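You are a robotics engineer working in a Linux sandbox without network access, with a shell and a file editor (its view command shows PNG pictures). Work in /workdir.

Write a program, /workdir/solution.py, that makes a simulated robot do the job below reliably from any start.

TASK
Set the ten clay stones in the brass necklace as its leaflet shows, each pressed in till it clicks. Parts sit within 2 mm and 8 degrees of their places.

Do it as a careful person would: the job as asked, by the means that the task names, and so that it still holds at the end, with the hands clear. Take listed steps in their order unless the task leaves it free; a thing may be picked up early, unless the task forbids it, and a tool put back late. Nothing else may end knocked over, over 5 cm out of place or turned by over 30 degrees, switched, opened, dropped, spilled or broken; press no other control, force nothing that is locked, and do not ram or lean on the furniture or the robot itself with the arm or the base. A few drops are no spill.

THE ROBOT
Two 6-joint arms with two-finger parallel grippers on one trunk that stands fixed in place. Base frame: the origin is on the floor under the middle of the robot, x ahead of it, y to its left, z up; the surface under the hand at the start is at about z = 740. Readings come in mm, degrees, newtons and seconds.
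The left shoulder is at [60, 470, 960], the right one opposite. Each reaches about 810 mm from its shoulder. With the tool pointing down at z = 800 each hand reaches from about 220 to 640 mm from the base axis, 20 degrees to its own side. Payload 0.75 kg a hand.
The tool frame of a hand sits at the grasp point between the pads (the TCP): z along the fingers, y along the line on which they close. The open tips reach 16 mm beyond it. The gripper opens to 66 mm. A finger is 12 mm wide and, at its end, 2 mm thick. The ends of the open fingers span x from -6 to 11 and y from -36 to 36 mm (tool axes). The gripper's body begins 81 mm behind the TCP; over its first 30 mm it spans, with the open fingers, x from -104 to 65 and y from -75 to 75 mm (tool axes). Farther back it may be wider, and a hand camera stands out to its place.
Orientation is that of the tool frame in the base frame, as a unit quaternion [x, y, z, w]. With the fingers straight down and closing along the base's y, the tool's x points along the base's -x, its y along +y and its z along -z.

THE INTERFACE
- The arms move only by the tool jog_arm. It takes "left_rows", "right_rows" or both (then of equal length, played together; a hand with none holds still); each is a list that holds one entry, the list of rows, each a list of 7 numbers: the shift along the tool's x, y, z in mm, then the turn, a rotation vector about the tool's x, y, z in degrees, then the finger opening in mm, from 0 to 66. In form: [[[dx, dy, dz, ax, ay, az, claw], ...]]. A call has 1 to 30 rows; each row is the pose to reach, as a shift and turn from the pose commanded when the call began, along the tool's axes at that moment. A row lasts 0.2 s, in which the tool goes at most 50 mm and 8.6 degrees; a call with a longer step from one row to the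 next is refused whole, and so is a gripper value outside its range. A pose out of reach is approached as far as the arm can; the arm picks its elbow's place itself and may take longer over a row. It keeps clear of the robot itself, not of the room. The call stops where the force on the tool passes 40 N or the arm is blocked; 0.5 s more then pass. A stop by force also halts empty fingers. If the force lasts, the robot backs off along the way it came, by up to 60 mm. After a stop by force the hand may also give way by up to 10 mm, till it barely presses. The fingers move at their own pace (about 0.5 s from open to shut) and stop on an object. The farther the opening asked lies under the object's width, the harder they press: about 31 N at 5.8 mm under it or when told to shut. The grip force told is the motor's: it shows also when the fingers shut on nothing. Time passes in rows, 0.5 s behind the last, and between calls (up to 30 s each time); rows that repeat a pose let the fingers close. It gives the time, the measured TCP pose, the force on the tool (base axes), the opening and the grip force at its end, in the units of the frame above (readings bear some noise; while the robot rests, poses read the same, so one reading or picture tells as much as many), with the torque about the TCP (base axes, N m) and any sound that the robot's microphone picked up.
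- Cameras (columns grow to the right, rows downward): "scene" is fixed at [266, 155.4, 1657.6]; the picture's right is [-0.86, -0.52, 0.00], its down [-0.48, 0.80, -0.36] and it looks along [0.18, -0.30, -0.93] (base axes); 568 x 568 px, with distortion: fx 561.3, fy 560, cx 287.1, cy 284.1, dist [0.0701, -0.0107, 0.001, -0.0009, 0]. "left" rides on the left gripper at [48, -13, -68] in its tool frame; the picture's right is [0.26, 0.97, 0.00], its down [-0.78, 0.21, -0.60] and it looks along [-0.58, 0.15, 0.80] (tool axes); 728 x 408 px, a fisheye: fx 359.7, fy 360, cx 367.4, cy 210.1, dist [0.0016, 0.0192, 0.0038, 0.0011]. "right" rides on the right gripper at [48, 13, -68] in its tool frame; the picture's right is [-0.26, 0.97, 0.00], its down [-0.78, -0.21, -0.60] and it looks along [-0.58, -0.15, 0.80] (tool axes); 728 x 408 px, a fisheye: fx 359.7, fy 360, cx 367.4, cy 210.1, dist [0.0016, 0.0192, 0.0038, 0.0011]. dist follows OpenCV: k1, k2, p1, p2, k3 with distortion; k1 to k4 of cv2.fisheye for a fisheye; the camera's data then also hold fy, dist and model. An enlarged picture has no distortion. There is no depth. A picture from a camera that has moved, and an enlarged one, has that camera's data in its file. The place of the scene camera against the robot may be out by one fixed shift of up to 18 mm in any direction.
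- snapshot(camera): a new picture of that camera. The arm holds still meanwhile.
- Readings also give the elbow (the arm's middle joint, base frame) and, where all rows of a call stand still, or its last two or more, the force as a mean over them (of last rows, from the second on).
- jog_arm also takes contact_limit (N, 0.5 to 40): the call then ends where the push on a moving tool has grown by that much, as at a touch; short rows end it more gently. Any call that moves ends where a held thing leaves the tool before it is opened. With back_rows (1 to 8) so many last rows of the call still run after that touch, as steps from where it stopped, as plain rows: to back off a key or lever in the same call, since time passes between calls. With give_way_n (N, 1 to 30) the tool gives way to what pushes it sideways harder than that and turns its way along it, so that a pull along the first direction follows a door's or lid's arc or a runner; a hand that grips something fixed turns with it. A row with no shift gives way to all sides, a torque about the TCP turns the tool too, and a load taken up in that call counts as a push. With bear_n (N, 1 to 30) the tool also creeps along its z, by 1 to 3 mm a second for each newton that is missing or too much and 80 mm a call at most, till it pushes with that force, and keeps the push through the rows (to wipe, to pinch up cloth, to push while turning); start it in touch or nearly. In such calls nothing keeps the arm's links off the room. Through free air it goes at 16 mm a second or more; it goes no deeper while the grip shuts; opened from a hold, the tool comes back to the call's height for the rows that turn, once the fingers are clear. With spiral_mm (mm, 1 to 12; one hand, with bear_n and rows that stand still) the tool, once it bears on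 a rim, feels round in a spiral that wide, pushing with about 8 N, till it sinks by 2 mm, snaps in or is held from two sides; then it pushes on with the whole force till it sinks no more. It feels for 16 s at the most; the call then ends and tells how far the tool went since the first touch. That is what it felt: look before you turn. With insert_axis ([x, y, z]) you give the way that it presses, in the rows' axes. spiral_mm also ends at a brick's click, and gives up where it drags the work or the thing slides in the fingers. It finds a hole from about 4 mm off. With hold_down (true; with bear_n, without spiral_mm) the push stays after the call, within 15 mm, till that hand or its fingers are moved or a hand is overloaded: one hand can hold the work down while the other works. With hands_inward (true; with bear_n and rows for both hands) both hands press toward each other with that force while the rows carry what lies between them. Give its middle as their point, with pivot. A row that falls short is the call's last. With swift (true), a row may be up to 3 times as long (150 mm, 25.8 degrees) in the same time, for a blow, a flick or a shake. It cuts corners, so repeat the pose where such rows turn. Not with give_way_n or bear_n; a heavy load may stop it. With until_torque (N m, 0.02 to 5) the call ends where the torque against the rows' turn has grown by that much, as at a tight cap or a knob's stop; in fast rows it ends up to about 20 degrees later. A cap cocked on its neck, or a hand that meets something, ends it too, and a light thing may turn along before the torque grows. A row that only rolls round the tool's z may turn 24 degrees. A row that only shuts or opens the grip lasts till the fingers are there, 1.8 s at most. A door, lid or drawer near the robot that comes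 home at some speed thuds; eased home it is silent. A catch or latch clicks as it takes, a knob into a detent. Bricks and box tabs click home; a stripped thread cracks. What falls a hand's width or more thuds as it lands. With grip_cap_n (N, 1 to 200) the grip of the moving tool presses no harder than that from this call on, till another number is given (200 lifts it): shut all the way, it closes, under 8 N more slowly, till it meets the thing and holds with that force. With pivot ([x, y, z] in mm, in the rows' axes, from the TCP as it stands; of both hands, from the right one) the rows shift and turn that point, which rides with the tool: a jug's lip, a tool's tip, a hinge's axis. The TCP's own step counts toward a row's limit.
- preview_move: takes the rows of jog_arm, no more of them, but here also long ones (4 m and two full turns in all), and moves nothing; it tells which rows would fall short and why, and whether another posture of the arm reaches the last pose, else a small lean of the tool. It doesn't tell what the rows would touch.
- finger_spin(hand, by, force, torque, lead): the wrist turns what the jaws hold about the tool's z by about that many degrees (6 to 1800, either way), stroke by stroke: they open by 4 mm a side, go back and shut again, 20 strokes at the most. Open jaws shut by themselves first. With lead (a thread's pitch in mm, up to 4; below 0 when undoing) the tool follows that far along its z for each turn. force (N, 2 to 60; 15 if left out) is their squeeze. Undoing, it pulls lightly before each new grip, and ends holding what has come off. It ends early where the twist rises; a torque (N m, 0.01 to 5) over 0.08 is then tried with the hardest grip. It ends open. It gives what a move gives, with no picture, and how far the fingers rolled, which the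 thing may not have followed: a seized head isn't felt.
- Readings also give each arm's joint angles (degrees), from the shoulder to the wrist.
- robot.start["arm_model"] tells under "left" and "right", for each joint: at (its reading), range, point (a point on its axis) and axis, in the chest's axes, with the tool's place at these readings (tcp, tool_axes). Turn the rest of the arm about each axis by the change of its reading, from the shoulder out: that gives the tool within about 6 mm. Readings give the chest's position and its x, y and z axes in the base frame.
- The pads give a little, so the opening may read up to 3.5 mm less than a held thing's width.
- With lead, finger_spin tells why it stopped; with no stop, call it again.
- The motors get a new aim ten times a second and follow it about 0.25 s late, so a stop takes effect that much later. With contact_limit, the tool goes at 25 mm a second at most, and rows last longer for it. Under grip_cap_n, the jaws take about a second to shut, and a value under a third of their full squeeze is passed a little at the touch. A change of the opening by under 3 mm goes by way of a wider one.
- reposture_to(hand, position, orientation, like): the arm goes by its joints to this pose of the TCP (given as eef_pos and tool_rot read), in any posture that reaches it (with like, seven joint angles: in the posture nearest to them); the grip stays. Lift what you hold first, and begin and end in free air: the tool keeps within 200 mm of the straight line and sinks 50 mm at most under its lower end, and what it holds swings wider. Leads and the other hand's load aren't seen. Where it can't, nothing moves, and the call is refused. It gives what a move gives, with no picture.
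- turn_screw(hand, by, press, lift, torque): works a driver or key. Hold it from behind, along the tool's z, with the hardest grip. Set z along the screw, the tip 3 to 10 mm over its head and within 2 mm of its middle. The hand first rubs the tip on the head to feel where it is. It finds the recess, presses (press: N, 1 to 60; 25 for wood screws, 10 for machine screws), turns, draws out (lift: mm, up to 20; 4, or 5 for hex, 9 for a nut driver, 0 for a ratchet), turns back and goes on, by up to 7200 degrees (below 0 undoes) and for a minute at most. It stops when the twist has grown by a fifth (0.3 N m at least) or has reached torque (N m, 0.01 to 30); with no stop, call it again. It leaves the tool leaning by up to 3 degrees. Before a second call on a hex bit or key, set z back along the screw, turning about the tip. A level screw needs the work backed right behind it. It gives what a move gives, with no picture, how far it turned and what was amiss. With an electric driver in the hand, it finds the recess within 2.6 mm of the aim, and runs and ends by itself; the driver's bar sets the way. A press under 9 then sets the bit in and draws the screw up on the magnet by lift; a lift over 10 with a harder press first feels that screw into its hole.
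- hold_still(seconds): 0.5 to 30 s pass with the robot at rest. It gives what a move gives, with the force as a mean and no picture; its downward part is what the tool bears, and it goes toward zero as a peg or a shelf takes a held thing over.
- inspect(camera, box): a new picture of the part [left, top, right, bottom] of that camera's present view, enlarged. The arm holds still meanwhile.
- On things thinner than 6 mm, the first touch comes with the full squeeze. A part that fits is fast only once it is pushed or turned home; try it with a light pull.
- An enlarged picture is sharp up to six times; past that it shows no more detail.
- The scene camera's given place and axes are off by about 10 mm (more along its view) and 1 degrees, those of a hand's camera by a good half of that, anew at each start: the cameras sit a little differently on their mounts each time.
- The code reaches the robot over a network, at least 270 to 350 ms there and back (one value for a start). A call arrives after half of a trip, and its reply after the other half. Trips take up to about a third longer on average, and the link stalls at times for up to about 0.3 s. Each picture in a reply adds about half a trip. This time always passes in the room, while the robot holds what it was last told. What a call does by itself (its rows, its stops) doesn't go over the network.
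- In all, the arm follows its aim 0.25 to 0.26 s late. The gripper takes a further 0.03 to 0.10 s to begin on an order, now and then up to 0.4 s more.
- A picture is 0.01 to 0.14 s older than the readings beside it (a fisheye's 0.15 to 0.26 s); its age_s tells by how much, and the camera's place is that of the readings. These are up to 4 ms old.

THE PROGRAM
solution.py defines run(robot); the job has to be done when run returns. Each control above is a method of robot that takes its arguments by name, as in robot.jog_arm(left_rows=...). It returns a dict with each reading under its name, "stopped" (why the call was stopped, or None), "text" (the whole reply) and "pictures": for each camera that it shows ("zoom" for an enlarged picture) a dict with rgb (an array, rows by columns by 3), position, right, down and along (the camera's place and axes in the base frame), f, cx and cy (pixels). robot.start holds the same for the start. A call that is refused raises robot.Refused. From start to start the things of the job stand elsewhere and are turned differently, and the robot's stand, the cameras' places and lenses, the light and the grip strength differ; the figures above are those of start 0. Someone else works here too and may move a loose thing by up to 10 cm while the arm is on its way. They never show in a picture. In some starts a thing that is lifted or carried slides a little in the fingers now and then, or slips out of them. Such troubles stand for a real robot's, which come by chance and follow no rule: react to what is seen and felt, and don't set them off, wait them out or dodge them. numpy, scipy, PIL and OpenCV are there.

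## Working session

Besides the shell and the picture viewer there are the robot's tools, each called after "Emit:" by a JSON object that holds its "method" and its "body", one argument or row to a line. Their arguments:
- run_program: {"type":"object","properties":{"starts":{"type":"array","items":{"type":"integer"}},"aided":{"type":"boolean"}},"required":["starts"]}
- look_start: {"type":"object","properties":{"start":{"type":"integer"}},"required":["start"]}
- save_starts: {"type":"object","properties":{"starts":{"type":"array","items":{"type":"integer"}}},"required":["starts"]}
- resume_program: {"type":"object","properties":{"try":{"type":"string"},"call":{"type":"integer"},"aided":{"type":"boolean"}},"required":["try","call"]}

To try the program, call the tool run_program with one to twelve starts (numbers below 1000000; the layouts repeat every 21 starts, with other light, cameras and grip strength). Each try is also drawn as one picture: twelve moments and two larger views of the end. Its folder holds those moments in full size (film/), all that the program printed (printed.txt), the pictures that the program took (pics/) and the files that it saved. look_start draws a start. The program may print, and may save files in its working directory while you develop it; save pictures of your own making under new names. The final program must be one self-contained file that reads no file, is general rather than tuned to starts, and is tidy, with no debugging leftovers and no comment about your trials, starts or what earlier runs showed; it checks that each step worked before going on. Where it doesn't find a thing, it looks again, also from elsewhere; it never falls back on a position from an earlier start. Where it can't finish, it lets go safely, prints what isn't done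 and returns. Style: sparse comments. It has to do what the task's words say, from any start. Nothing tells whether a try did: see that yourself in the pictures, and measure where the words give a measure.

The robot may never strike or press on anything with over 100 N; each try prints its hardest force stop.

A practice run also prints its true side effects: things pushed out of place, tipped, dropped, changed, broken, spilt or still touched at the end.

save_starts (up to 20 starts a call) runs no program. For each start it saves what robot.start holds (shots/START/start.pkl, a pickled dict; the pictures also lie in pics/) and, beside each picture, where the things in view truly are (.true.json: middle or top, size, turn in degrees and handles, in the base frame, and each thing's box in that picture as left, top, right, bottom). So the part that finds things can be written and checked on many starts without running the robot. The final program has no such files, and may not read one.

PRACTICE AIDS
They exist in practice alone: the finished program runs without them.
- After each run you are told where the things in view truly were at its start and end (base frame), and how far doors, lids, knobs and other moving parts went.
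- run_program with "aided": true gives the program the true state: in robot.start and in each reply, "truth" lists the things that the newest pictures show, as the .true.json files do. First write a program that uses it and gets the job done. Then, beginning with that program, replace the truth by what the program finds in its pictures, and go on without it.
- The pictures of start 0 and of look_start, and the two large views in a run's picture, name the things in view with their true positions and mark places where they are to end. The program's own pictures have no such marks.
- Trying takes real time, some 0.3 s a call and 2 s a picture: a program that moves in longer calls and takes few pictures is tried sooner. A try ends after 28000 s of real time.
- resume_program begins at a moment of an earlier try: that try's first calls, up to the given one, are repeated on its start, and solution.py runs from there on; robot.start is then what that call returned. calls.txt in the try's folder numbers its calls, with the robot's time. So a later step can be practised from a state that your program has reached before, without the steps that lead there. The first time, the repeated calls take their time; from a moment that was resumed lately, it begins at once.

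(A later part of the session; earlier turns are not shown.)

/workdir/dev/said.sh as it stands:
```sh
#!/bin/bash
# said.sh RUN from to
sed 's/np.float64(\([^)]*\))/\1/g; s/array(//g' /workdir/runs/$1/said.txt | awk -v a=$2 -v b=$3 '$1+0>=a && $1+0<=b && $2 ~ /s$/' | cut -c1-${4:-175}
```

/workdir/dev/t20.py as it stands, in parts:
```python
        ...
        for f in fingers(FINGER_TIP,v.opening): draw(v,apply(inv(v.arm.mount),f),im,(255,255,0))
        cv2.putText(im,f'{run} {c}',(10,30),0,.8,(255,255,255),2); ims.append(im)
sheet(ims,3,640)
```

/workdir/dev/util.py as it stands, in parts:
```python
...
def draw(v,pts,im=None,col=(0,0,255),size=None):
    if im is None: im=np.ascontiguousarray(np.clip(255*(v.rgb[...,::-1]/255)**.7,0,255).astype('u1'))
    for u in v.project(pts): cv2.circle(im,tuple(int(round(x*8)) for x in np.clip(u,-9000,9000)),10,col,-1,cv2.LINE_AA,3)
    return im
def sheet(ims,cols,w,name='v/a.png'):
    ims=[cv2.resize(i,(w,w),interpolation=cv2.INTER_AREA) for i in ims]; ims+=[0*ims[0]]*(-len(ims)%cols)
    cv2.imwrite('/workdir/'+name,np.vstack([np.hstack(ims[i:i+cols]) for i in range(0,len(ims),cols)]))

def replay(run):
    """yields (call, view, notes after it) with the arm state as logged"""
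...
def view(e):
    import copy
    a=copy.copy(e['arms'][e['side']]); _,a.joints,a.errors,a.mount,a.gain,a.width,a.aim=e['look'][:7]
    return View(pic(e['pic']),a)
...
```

```bash
cd /workdir && grep -h "DROPPED" runs/016_*/said.txt; dev/said.sh 016_start4 136 218 | grep -v held; dev/said.sh 016_start16 150 200 | grep -v held; dev/said.sh 016_start5 291 330 | grep -v held;  dev/said.sh 016_start1 79 90
```

```text
42 84s DROPPED at [356.04 -47.78 806.11] 9 11
79 131s DROPPED at [ 328.29 -250.79  806.2 ] 6 15
43 86s DROPPED at [365.65 -79.42 804.55] 12 15
84 140s DROPPED at [ 354.55 -148.79  807.67] 9 14
150 230s DROPPED at [352.27  83.73 805.79] 16 24
40 77s DROPPED at [ 293.33 -231.22  808.37] 3 17
83 141s DROPPED at [535.27 126.84 810.04] 3 11
163 255s DROPPED at [ 453.15 -212.22  806.73] 7 17
221 328s DROPPED at [ 605.39 -187.08  809.77] 3 19
283 412s DROPPED at [493.38 134.47 808.28] 7 13
353 512s DROPPED at [357.67 -28.66 807.47] 15 17
43 84s DROPPED at [459.07 -73.3  803.08] 10 13
76 129s DROPPED at [ 461.25 -116.74  808.46] 7 11
136 216s DROPPED at [407.23  96.86 806.86] 9 25
42 79s DROPPED at [ 355.08 -127.09  806.29] 10 13
77 120s DROPPED at [ 324.27 -190.76  807.32] 6 11
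152 222s DROPPED at [433.89  36.48 807.56] 4 8
212 305s DROPPED at [373.33 -68.67 814.42] 8 13
291 404s DROPPED at [ 445.32 -165.55  790.83] 7 7
49 92s DROPPED at [399.11 -60.51 806.34] 9 12
158 212s DROPPED at [ 311.51 -248.92  810.16] 2 16
230 310s DROPPED at [326.24 114.83 809.52] 3 25
297 408s DROPPED at [ 491.11 -133.02  805.6 ] 17 26
362 492s DROPPED at [515.03 183.9  808.71] 2 10
430 592s DROPPED at [399.49  38.47 808.24] 17 29
136 216s DROPPED at [407.23  96.86 806.86] 9 25
136 216s PRINT Trying again: injected drop.
139 221s stones [('pink ', 404.7, 113.8, 739.4, 5.3, 0.1), ('teal ', 426.2, 125.6, 739.4, 14.3, 0.1)]
139 221s hop pink square 3 left cost 5.0 0 16 90 3
141 226s stones [('pink ', 404.6, 113.9, 739.5, 5.5, 0.1), ('teal ', 426.0, 125.7, 739.4, 14.7, 0.0)]
143 228s pick 86 0.99 [ 0.07 -0.42  0.86 -0.    0.03 -0.08] miss [ 1.2   0.49  0.58 -0.28  0.44 -0.27] h -0.2
144 230s width 17.8 18.999683961432623
147 236s rel [-0.38  1.79 24.01  0.55 -0.24 -0.18] neck 237 0.9 [ 1.33 -0.18  0.53  0.03 -0.06  0.2 ]
149 238s rel [ 1.88  2.54  8.16  0.25 -0.5   0.08] neck 179 0.84 [ 0.13 -0.05  0.24  0.01  0.08  0.02]
151 240s rel [-0.14  0.34  5.03 -0.49 -0.06  0.24] neck 160 0.83 [-0.13 -0.11  0.53  0.04  0.    0.01]
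153 242s SLID
153 242s rel [-2.32 -0.94  8.15 -1.35  7.05 -0.5 ] neck 156 0.82 [ 0.19 -0.07  0.08  0.02 -0.04  0.01]
155 244s SLID
155 244s rel [-2.9  -1.24  9.48 -0.58  4.48 -0.37] neck 154 0.84 [ 0.04  1.95  0.32 -0.01 -0.03  1.09]
157 246s rel [-2.98 -1.12  9.45 -1.11  1.25  0.09] neck 150 0.82 [-0.16  2.05  0.24  0.02 -0.05  1.12]
159 248s SLID
159 248s rel [-3.26 -1.29 10.34 -0.9   0.98 -0.44] neck 154 0.83 [-0.29  2.2   0.38  0.02 -0.04  1.21]
161 250s rel [-2.46 -2.73 22.1  -0.7   0.21 -0.84] neck 208 0.89 [-0.88  2.65  0.65 -0.03  0.02  1.81]
163 252s SLID
163 252s rel [-3.55 -1.79 11.24 -0.51  3.66  0.14] neck 160 0.83 [ 0.1   0.72  0.27  0.04 -0.03  0.04]
165 254s rel [-3.53 -1.69 10.81 -1.04  1.49 -0.57] neck 157 0.84 [-0.34  1.77  0.2   0.05 -0.07  0.73]
167 256s rel [-3.03 -1.66 10.84 -0.84  0.61 -0.72] neck 161 0.86 [-0.12  2.77  0.18 -0.03 -0.04  1.47]
169 258s SLID
169 258s rel [-4.85 -2.71 11.44 -8.53 13.37 -3.36] neck 151 0.81 [-0.37  2.08  0.08  0.02 -0.06  1.12]
170 260s SHORT time_s: 260.2
171 260s SLID
171 260s rel [-5.06 -2.81 12.05 -7.95 12.31 -3.48] neck 151 0.83 [-0.81  4.42  0.11  0.03 -0.13  2.3 ]
177 274s necklace left (490, 0.92) [490.77 -32.47   3.5 ]
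179 284s PRINT Trying again: the pink square stone did not enter its setting.
182 290s down [-1.43  3.23 14.7   1.83  0.73  0.39]
184 292s down [-1.73 -0.64  7.89  1.15  0.01 -0.4 ]
186 294s down [-0.05 -1.8   7.74  0.96 -0.81 -0.17]
188 296s down [ 1.11 -2.2   7.58  0.39 -0.19 -0.07]
190 298s down [ 1.46 -2.5   7.61  0.21 -0.2   0.18]
192 302s SHORT time_s: 301.8
193 303s hop pink square 3 left cost 0.4 0 -4 270 3
195 306s stones [('pink ', 414.3, 122.5, 743.0, 19.1, 0.1)]
195 306s hop pink square 3 left cost 0.2 270 -4 0 3
198 313s stones [('teal ', 430.0, 128.3, 740.4, 6.4, 0.0)]
198 313s PRINT Trying again: the pink square stone is not where it was.
201 318s stones [('pink ', 414.9, 120.8, 741.6, 17.4, 0.0), ('teal ', 430.2, 128.0, 739.4, 6.9, 0.0)]
201 318s hop pink square 3 left cost 53.0 0 -4 270 3
203 323s stones [('pink ', 413.8, 122.0, 743.4, 18.7, 0.1), ('teal ', 428.9, 127.9, 741.4, 10.1, 0.1), ('yello', 483.2, 230.3, 740.8, -0.0, 0.2)]
205 325s pick 102 0.99 [-0.72  1.71 -2.42 -0.02  0.03 18.32] miss [ 2.84 -2.28  3.37  2.15  0.02 18.58] h -3.6
207 327s pick 101 0.99 [-0.95  1.77 -2.44 -0.05  0.01 18.37] miss [-2.15 -1.2   3.39  1.98 -0.53  0.91] h -3.2
209 329s pick 100 0.98 [-0.78  1.98 -2.46 -0.03  0.01 18.46] miss [-2.42 -0.97  3.46  1.97 -0.14  0.39] h -3.3
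211 331s pick 99 0.97 [-0.73  1.95 -2.52 -0.04  0.01 18.45] miss [-2.54 -0.88  3.51  1.99  0.18  0.29] h -3.3
213 333s pick 100 0.98 [-0.97  1.85 -2.21 -0.04  0.01 18.51] miss [-2.68 -0.89  3.57  2.09  0.76  0.39] h -3.4
215 335s pick 99 0.97 [-0.86  2.05 -2.43 -0.04  0.01 18.46] miss [-2.86 -0.82  3.54  2.02  0.39 -0.73] h -3.3
216 337s PRINT Trying again: the fingers did not get round the pink square stone.
217 338s hop pink square 3 left cost 3.3 180 -4 90 3
150 230s DROPPED at [352.27  83.73 805.79] 16 24
150 230s PRINT Trying again: injected drop.
154 237s stones [('pink ', 358.6, 128.1, 739.4, 8.7, 0.2), ('yello', 412.4, 136.0, 740.7, 0.0, 0.0)]
154 237s hop pink square 3 left cost 0.1 270 0 0 3
156 241s stones [('pink ', 358.1, 128.3, 741.2, 7.7, 0.3), ('yello', 412.8, 136.6, 740.6, -0.0, 0.0)]
158 243s pick 120 1.0 [ 0.29  0.02  0.84  0.03 -0.09  0.53] miss [0.13 0.42 0.13 0.26 0.13 0.39] h -0.1
159 245s width 17.9 18.999683961432627
161 248s rel [ 0.51  2.95 21.06  0.74  0.11  0.04] neck 158 0.93 [-0.13 -0.08  0.21  0.03  0.06  0.04]
163 250s rel [-0.81  0.07  7.05  0.51  0.7   0.25] neck 122 0.91 [ 0.14 -0.11  0.26 -0.06  0.07 -0.  ]
165 252s rel [-0.37 -0.71  6.97  0.33  0.57 -0.14] neck 122 0.9 [ 0.12  0.33  0.23 -0.02  0.07  0.01]
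167 254s rel [ 0.57 -1.01  4.71  0.31  0.33 -0.17] neck 110 0.86 [ 0.19  0.11  0.22 -0.02  0.02  0.02]
169 256s rel [-0.05 -0.31  3.18  0.64  0.28  0.31] neck 102 0.85 [ 0.17  0.06  0.17 -0.03  0.04 -0.01]
172 260s seated (120, 1.0, [-0.14, -0.21,  2.43, -1.61, -0.05,  0.29])) neck 353 0.94 [ 0.06  0.   -0.1  -0.02 -0.03  0.  ]
175 264s press 8 [8.0, -7.8, 2.4] [0.91 0.55 1.26]
176 266s press 5 [7.8, -11.6, 7.9] [0.7  0.73 1.07]
177 267s press 5 [9.8, -12.0, 11.5] [0.51 1.17 1.05]
180 270s seated (119, 0.99, [-0.57,  0.33,  2.18, -0.76,  0.74,  0.55])) neck 455 0.94 [-0.06  0.09 -0.09 -0.01 -0.05  0.05]
180 270s PRINT Trying again: the pink square stone did not click.
181 272s hop pink square 3 left cost 0.1 270 0 0 3
183 274s stones [('pink ', 388.2, 17.2, 753.6, 0.3, 0.0)]
185 276s pick 120 1.0 [-0.12  0.34  0.45 -0.01 -0.01 -0.01] miss [-1.79  0.96 -2.94 -0.23 -0.21 -0.06] h 2.9
187 278s pick 66 0.97 [0.03 0.27 0.7  0.02 0.03 0.1 ] miss [ 2.05 -1.94  2.1   0.62  0.98  0.43] h -2.1
189 280s pick 120 1.0 [-0.11  0.36  0.43 -0.04 -0.   -0.01] miss [-3.99  2.6  -4.37 -0.28 -0.21 -0.06] h 4.4
191 282s pick 120 1.0 [-0.04  0.13  0.49 -0.01 -0.02  0.01] miss [-1.1   1.67 -1.2   0.01  0.68  0.07] h 1.2
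192 284s width 17.8 18.999683961432627
194 286s rel [ 1.38 -1.02 24.05  0.1   0.4  -0.35] neck 204 0.93 [-0.    0.51 -0.05  0.03  0.01  0.26]
196 288s rel [-1.39  1.94  5.49  1.03  1.12  0.17] neck 112 0.88 [-0.12  0.32  0.3  -0.03  0.03  0.11]
198 289s rel [-0.48  0.28  5.25  0.63  0.86  0.17] neck 114 0.87 [ 0.17  0.13  0.31 -0.04  0.04  0.11]
200 291s rel [ 1.24 -1.24  4.67  0.27  0.44 -0.07] neck 117 0.9 [ 0.01  0.12  0.1  -0.05  0.04  0.09]
291 404s DROPPED at [ 445.32 -165.55  790.83] 7 7
291 404s PRINT Trying again: injected drop.
294 408s stones [('yello', 463.6, -105.1, 750.0, 0.0, 0.0)]
294 408s hop yellow round 7 right cost 0.4 45 -8 351 7
296 411s stones [('yello', 463.6, -106.7, 751.2, -0.0, 0.0)]
298 413s pick 120 1.0 [-0.11  0.14  0.06 -0.02 -0.   -0.  ] miss [ 0.16 -1.93 -1.54 -0.18  0.31 -0.11] h 1.5
300 414s pick 118 0.98 [-0.16  0.16  0.37 -0.   -0.   -0.  ] miss [ 0.81 -1.92  0.88 -0.18  0.29 -0.1 ] h -1.0
301 416s width 13.8 14.99942884596257
303 419s rel [-2.97 -3.4  19.08 -0.61  0.29  0.18] neck 136 0.94 [ 0.19 -0.9   0.1  -0.11 -0.18 -0.07]
305 421s rel [ 0.77  2.07  8.81  0.56 -0.54 -0.1 ] neck 117 0.85 [-0.15 -0.09 -0.   -0.07 -0.18 -0.02]
307 422s rel [-0.75 -0.9   7.82 -0.25 -0.2   0.29] neck 113 0.92 [-0.03  0.12  0.29 -0.15 -0.16 -0.07]
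309 424s rel [ 0.66  0.18  7.11  0.04 -0.57 -0.13] neck 112 0.87 [-0.27 -0.14  0.39 -0.1  -0.15 -0.04]
311 426s rel [ 0.79  1.3   5.67  0.32 -0.64 -0.13] neck 110 0.86 [-0.12 -0.21  0.1  -0.08 -0.14 -0.04]
313 428s rel [ 0.11  0.38  3.68  0.1  -0.52 -0.14] neck 97 0.84 [ 0.03 -0.21  0.47 -0.1  -0.11 -0.03]
316 431s seated (120, 1.0, [-0.15,  0.29,  2.1 ,  0.69, -0.39,  0.  ])) neck 132 0.92 [ 0.05 -0.1  -0.02 -0.12 -0.17 -0.05]
319 436s press 8 [3.0, 2.8, 13.3] [-0.08  2.15  0.82]
320 437s press 5 [-2.4, -0.9, 17.7] [-0.27  2.24  0.62]
321 438s press 5 [7.3, 8.2, 24.8] [-0.14  2.33  0.42]
324 441s seated (120, 1.0, [ 0.06,  0.25,  2.27,  0.39, -0.58, -0.  ])) neck 133 0.91 [ 0.39 -0.12 -0.01 -0.1  -0.08 -0.01]
324 441s PRINT Trying again: the yellow round stone did not click.
325 443s hop yellow round 7 right cost 0.4 45 -8 351 7
327 445s stones [('yello', 443.5, -18.8, 753.7, -9.0, 0.0)]
329 447s pick 96 0.8 [-1.99 -0.88  2.65 -0.09 -0.05 -0.  ] miss [-2.86 -1.49 -0.09  0.15 -0.01  0.04] h 0.5
79 131s DROPPED at [ 328.29 -250.79  806.2 ] 6 15
79 131s PRINT Trying again: injected drop.
82 135s stones [('pink ', 308.5, -211.7, 739.4, -8.5, 0.0), ('yello', 485.1, -239.4, 740.0, 0.0, 0.1), ('purpl', 321.2, -251.3, 739.4, -89.2, 0.0)]
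84 138s stones [('pink ', 308.5, -211.7, 739.4, -8.7, 0.0), ('teal ', 513.8, -185.0, 739.4, -35.7, 0.1), ('yello', 485.6, -239.1, 739.4, 0.0, 0.0), ('purpl', 321.1, -251.2, 73
86 144s stones [('pink ', 309.2, -211.7, 739.4, -8.4, 0.1), ('purpl', 321.9, -251.2, 739.4, -89.1, 0.0)]
89 152s stones [('pink ', 308.8, -210.7, 739.4, -8.8, 0.0), ('yello', 485.5, -238.5, 739.9, 0.0, 0.0), ('purpl', 321.5, -250.2, 739.4, -88.4, 0.1)]
```

```bash
cd /workdir/dev && cat > t43.py <<'E'
from util import *
ims=[]
for a in sys.argv[1:]:
    run,cs=a.split(':'); L,V=replay(run)
    for c in map(int,cs.split(',')):
        v=view(V[c]); im=draw(v,np.zeros((0,3))); s=max(im.shape[:2]); im=np.pad(im,((0,s-im.shape[0]),(0,s-im.shape[1]),(0,0)))
        cv2.putText(im,f'{run} {c}',(10,30),0,.8,(255,255,255),2); ims.append(im)
sheet(ims,3,640)
E
python3 t43.py 016_start1:82 016_start4:143,151 016_start16:158,100 016_start5:298 2>&1 || true
```

```text
(no output)
```

View /workdir/v/a.png

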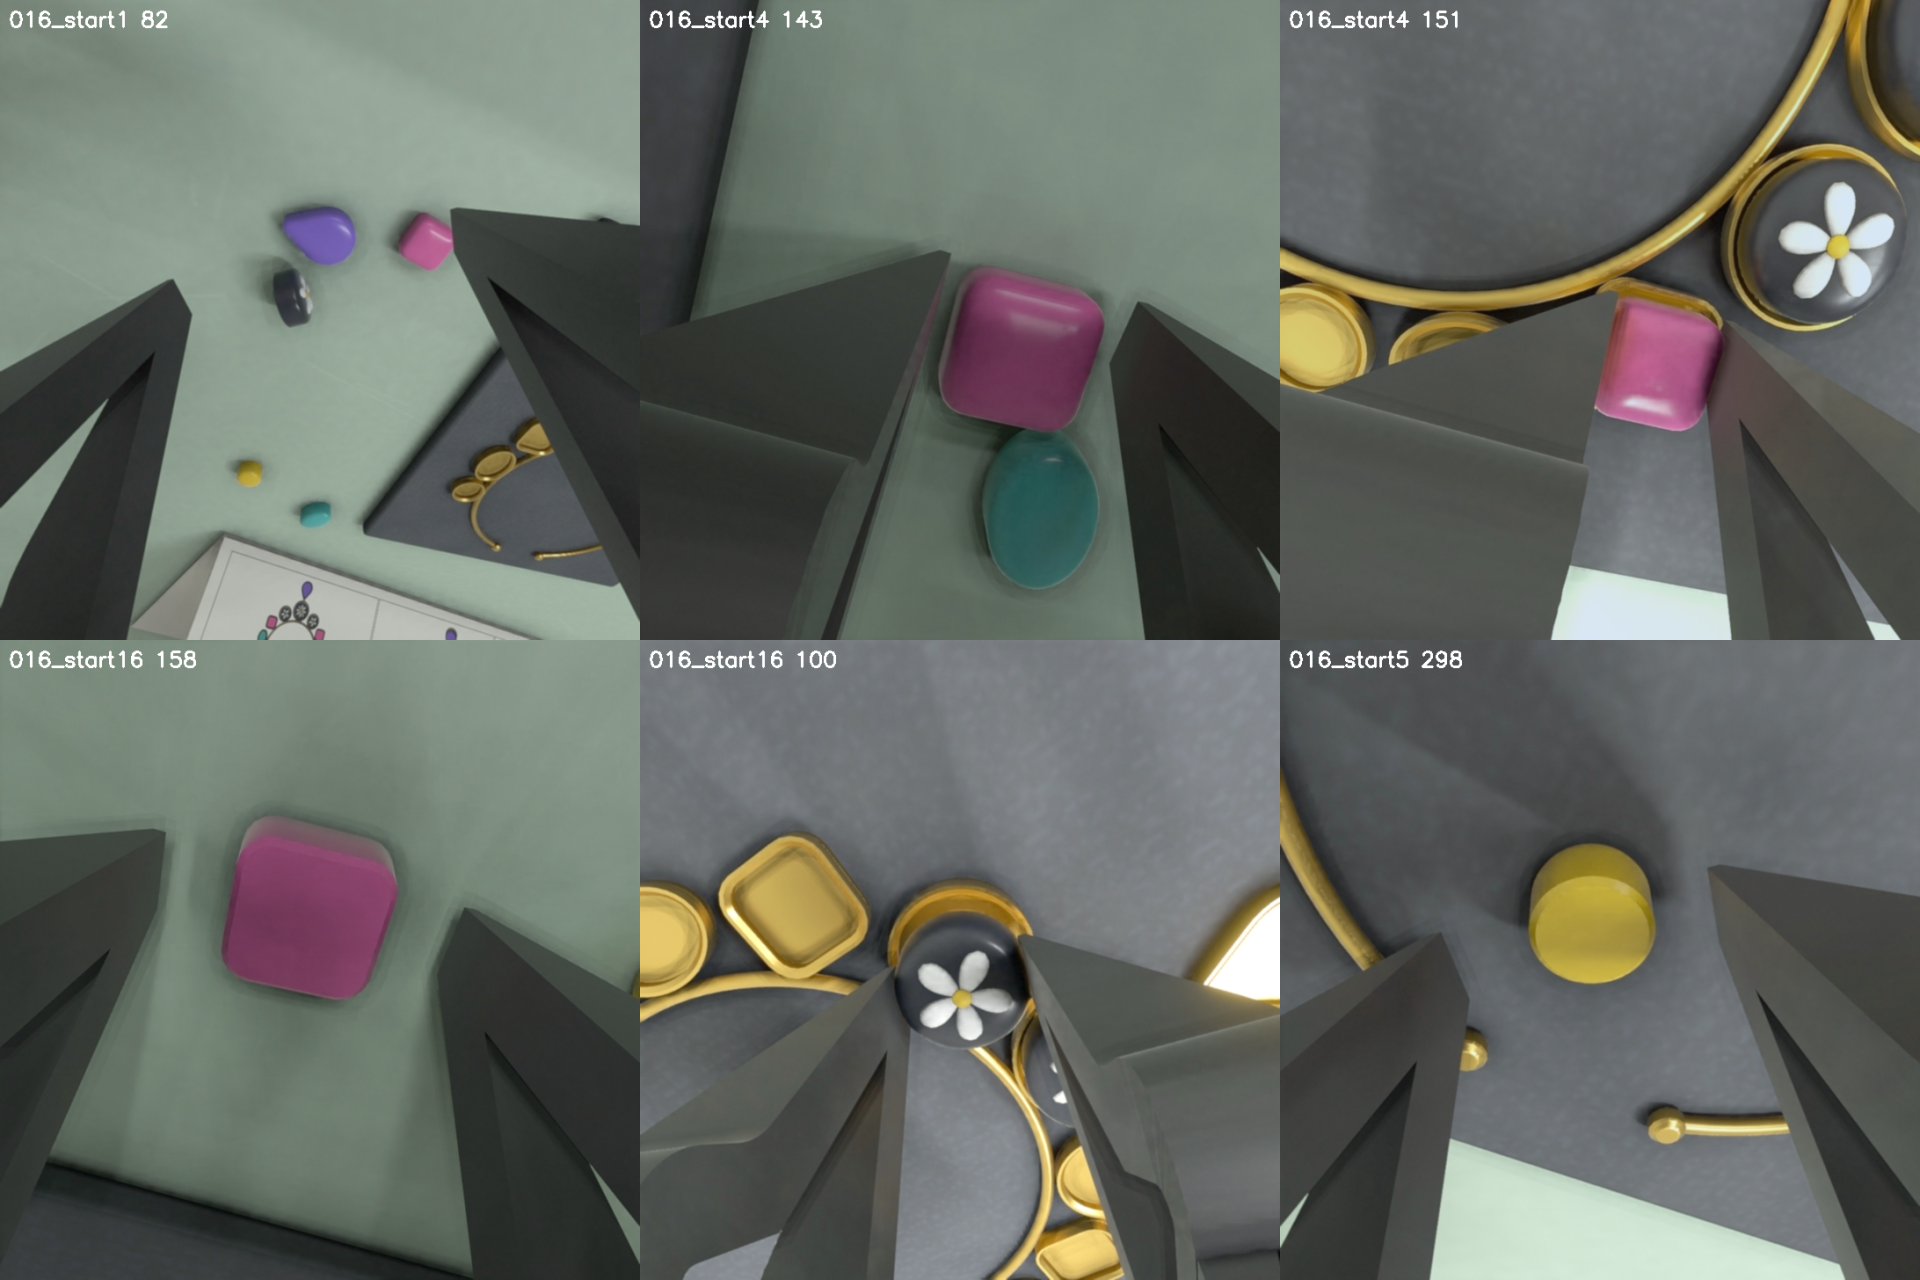

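```bash
cd /workdir/dev && ./said.sh 016_start4 147 172; python3 t30.py 016_start4:151,153,155,163,169,171
```

```text
147 236s held (43, 0.98, [-0.25,  0.14,  0.24,  0.04, -0.06, -0.02]))
147 236s rel [-0.38  1.79 24.01  0.55 -0.24 -0.18] neck 237 0.9 [ 1.33 -0.18  0.53  0.03 -0.06  0.2 ]
149 238s held (43, 0.98, [ 0.01, -0.03,  0.04, -0.01, -0.17, -0.01]))
149 238s rel [ 1.88  2.54  8.16  0.25 -0.5   0.08] neck 179 0.84 [ 0.13 -0.05  0.24  0.01  0.08  0.02]
151 240s held (43, 0.98, [ 0.05, -0.01, -0.04,  0.04, -0.16,  0.34]))
151 240s rel [-0.14  0.34  5.03 -0.49 -0.06  0.24] neck 160 0.83 [-0.13 -0.11  0.53  0.04  0.    0.01]
153 242s held (44, 1.0, [-2.27, -1.37,  4.83, -0.94,  7.18, -0.7 ]))
153 242s SLID
153 242s rel [-2.32 -0.94  8.15 -1.35  7.05 -0.5 ] neck 156 0.82 [ 0.19 -0.07  0.08  0.02 -0.04  0.01]
155 244s held (45, 1.0, [-1.23, -0.45,  1.94,  1.11,  3.02, -0.01]))
155 244s SLID
155 244s rel [-2.9  -1.24  9.48 -0.58  4.48 -0.37] neck 154 0.84 [ 0.04  1.95  0.32 -0.01 -0.03  1.09]
157 246s held (43, 0.98, [-0.13, -0.02,  0.17,  0.16,  0.12, -0.39]))
157 246s rel [-2.98 -1.12  9.45 -1.11  1.25  0.09] neck 150 0.82 [-0.16  2.05  0.24  0.02 -0.05  1.12]
159 248s held (44, 1.0, [-0.62, -0.22,  0.91,  0.34,  0.1 , -0.44]))
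159 248s SLID
159 248s rel [-3.26 -1.29 10.34 -0.9   0.98 -0.44] neck 154 0.83 [-0.29  2.2   0.38  0.02 -0.04  1.21]
161 250s held (40, 0.87, [ 0.09, -0.13,  0.07, -0.15, -0.29,  0.02]))
161 250s rel [-2.46 -2.73 22.1  -0.7   0.21 -0.84] neck 208 0.89 [-0.88  2.65  0.65 -0.03  0.02  1.81]
163 252s held (45, 0.83, [-2.94, -0.22,  0.23, -0.57,  3.83,  0.42]))
163 252s SLID
163 252s rel [-3.55 -1.79 11.24 -0.51  3.66  0.14] neck 160 0.83 [ 0.1   0.72  0.27  0.04 -0.03  0.04]
165 254s held (43, 0.8, [-0.1 ,  0.08,  0.09,  0.01,  0.18,  0.48]))
165 254s rel [-3.53 -1.69 10.81 -1.04  1.49 -0.57] neck 157 0.84 [-0.34  1.77  0.2   0.05 -0.07  0.73]
167 256s held (41, 0.73, [-0.56,  0.07, -0.2 , -0.02,  0.21,  0.88]))
167 256s rel [-3.03 -1.66 10.84 -0.84  0.61 -0.72] neck 161 0.86 [-0.12  2.77  0.18 -0.03 -0.04  1.47]
169 258s held (47, 0.82, [-2.16, -1.03,  0.62, -7.82, 12.8 , -2.96]))
169 258s SLID
169 258s rel [-4.85 -2.71 11.44 -8.53 13.37 -3.36] neck 151 0.81 [-0.37  2.08  0.08  0.02 -0.06  1.12]
170 260s SHORT time_s: 260.2
171 260s held (48, 0.79, [-0.88, -0.24,  0.28, -0.27, -0.13,  0.7 ]))
171 260s SLID
171 260s rel [-5.06 -2.81 12.05 -7.95 12.31 -3.48] neck 151 0.83 [-0.81  4.42  0.11  0.03 -0.13  2.3 ]
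151 43 45 (728, 728, 3)
153 19 20 (728, 728, 3)
155 44 45 (728, 728, 3)
163 39 46 (728, 728, 3)
169 46 57 (728, 728, 3)
171 48 61 (728, 728, 3)
```

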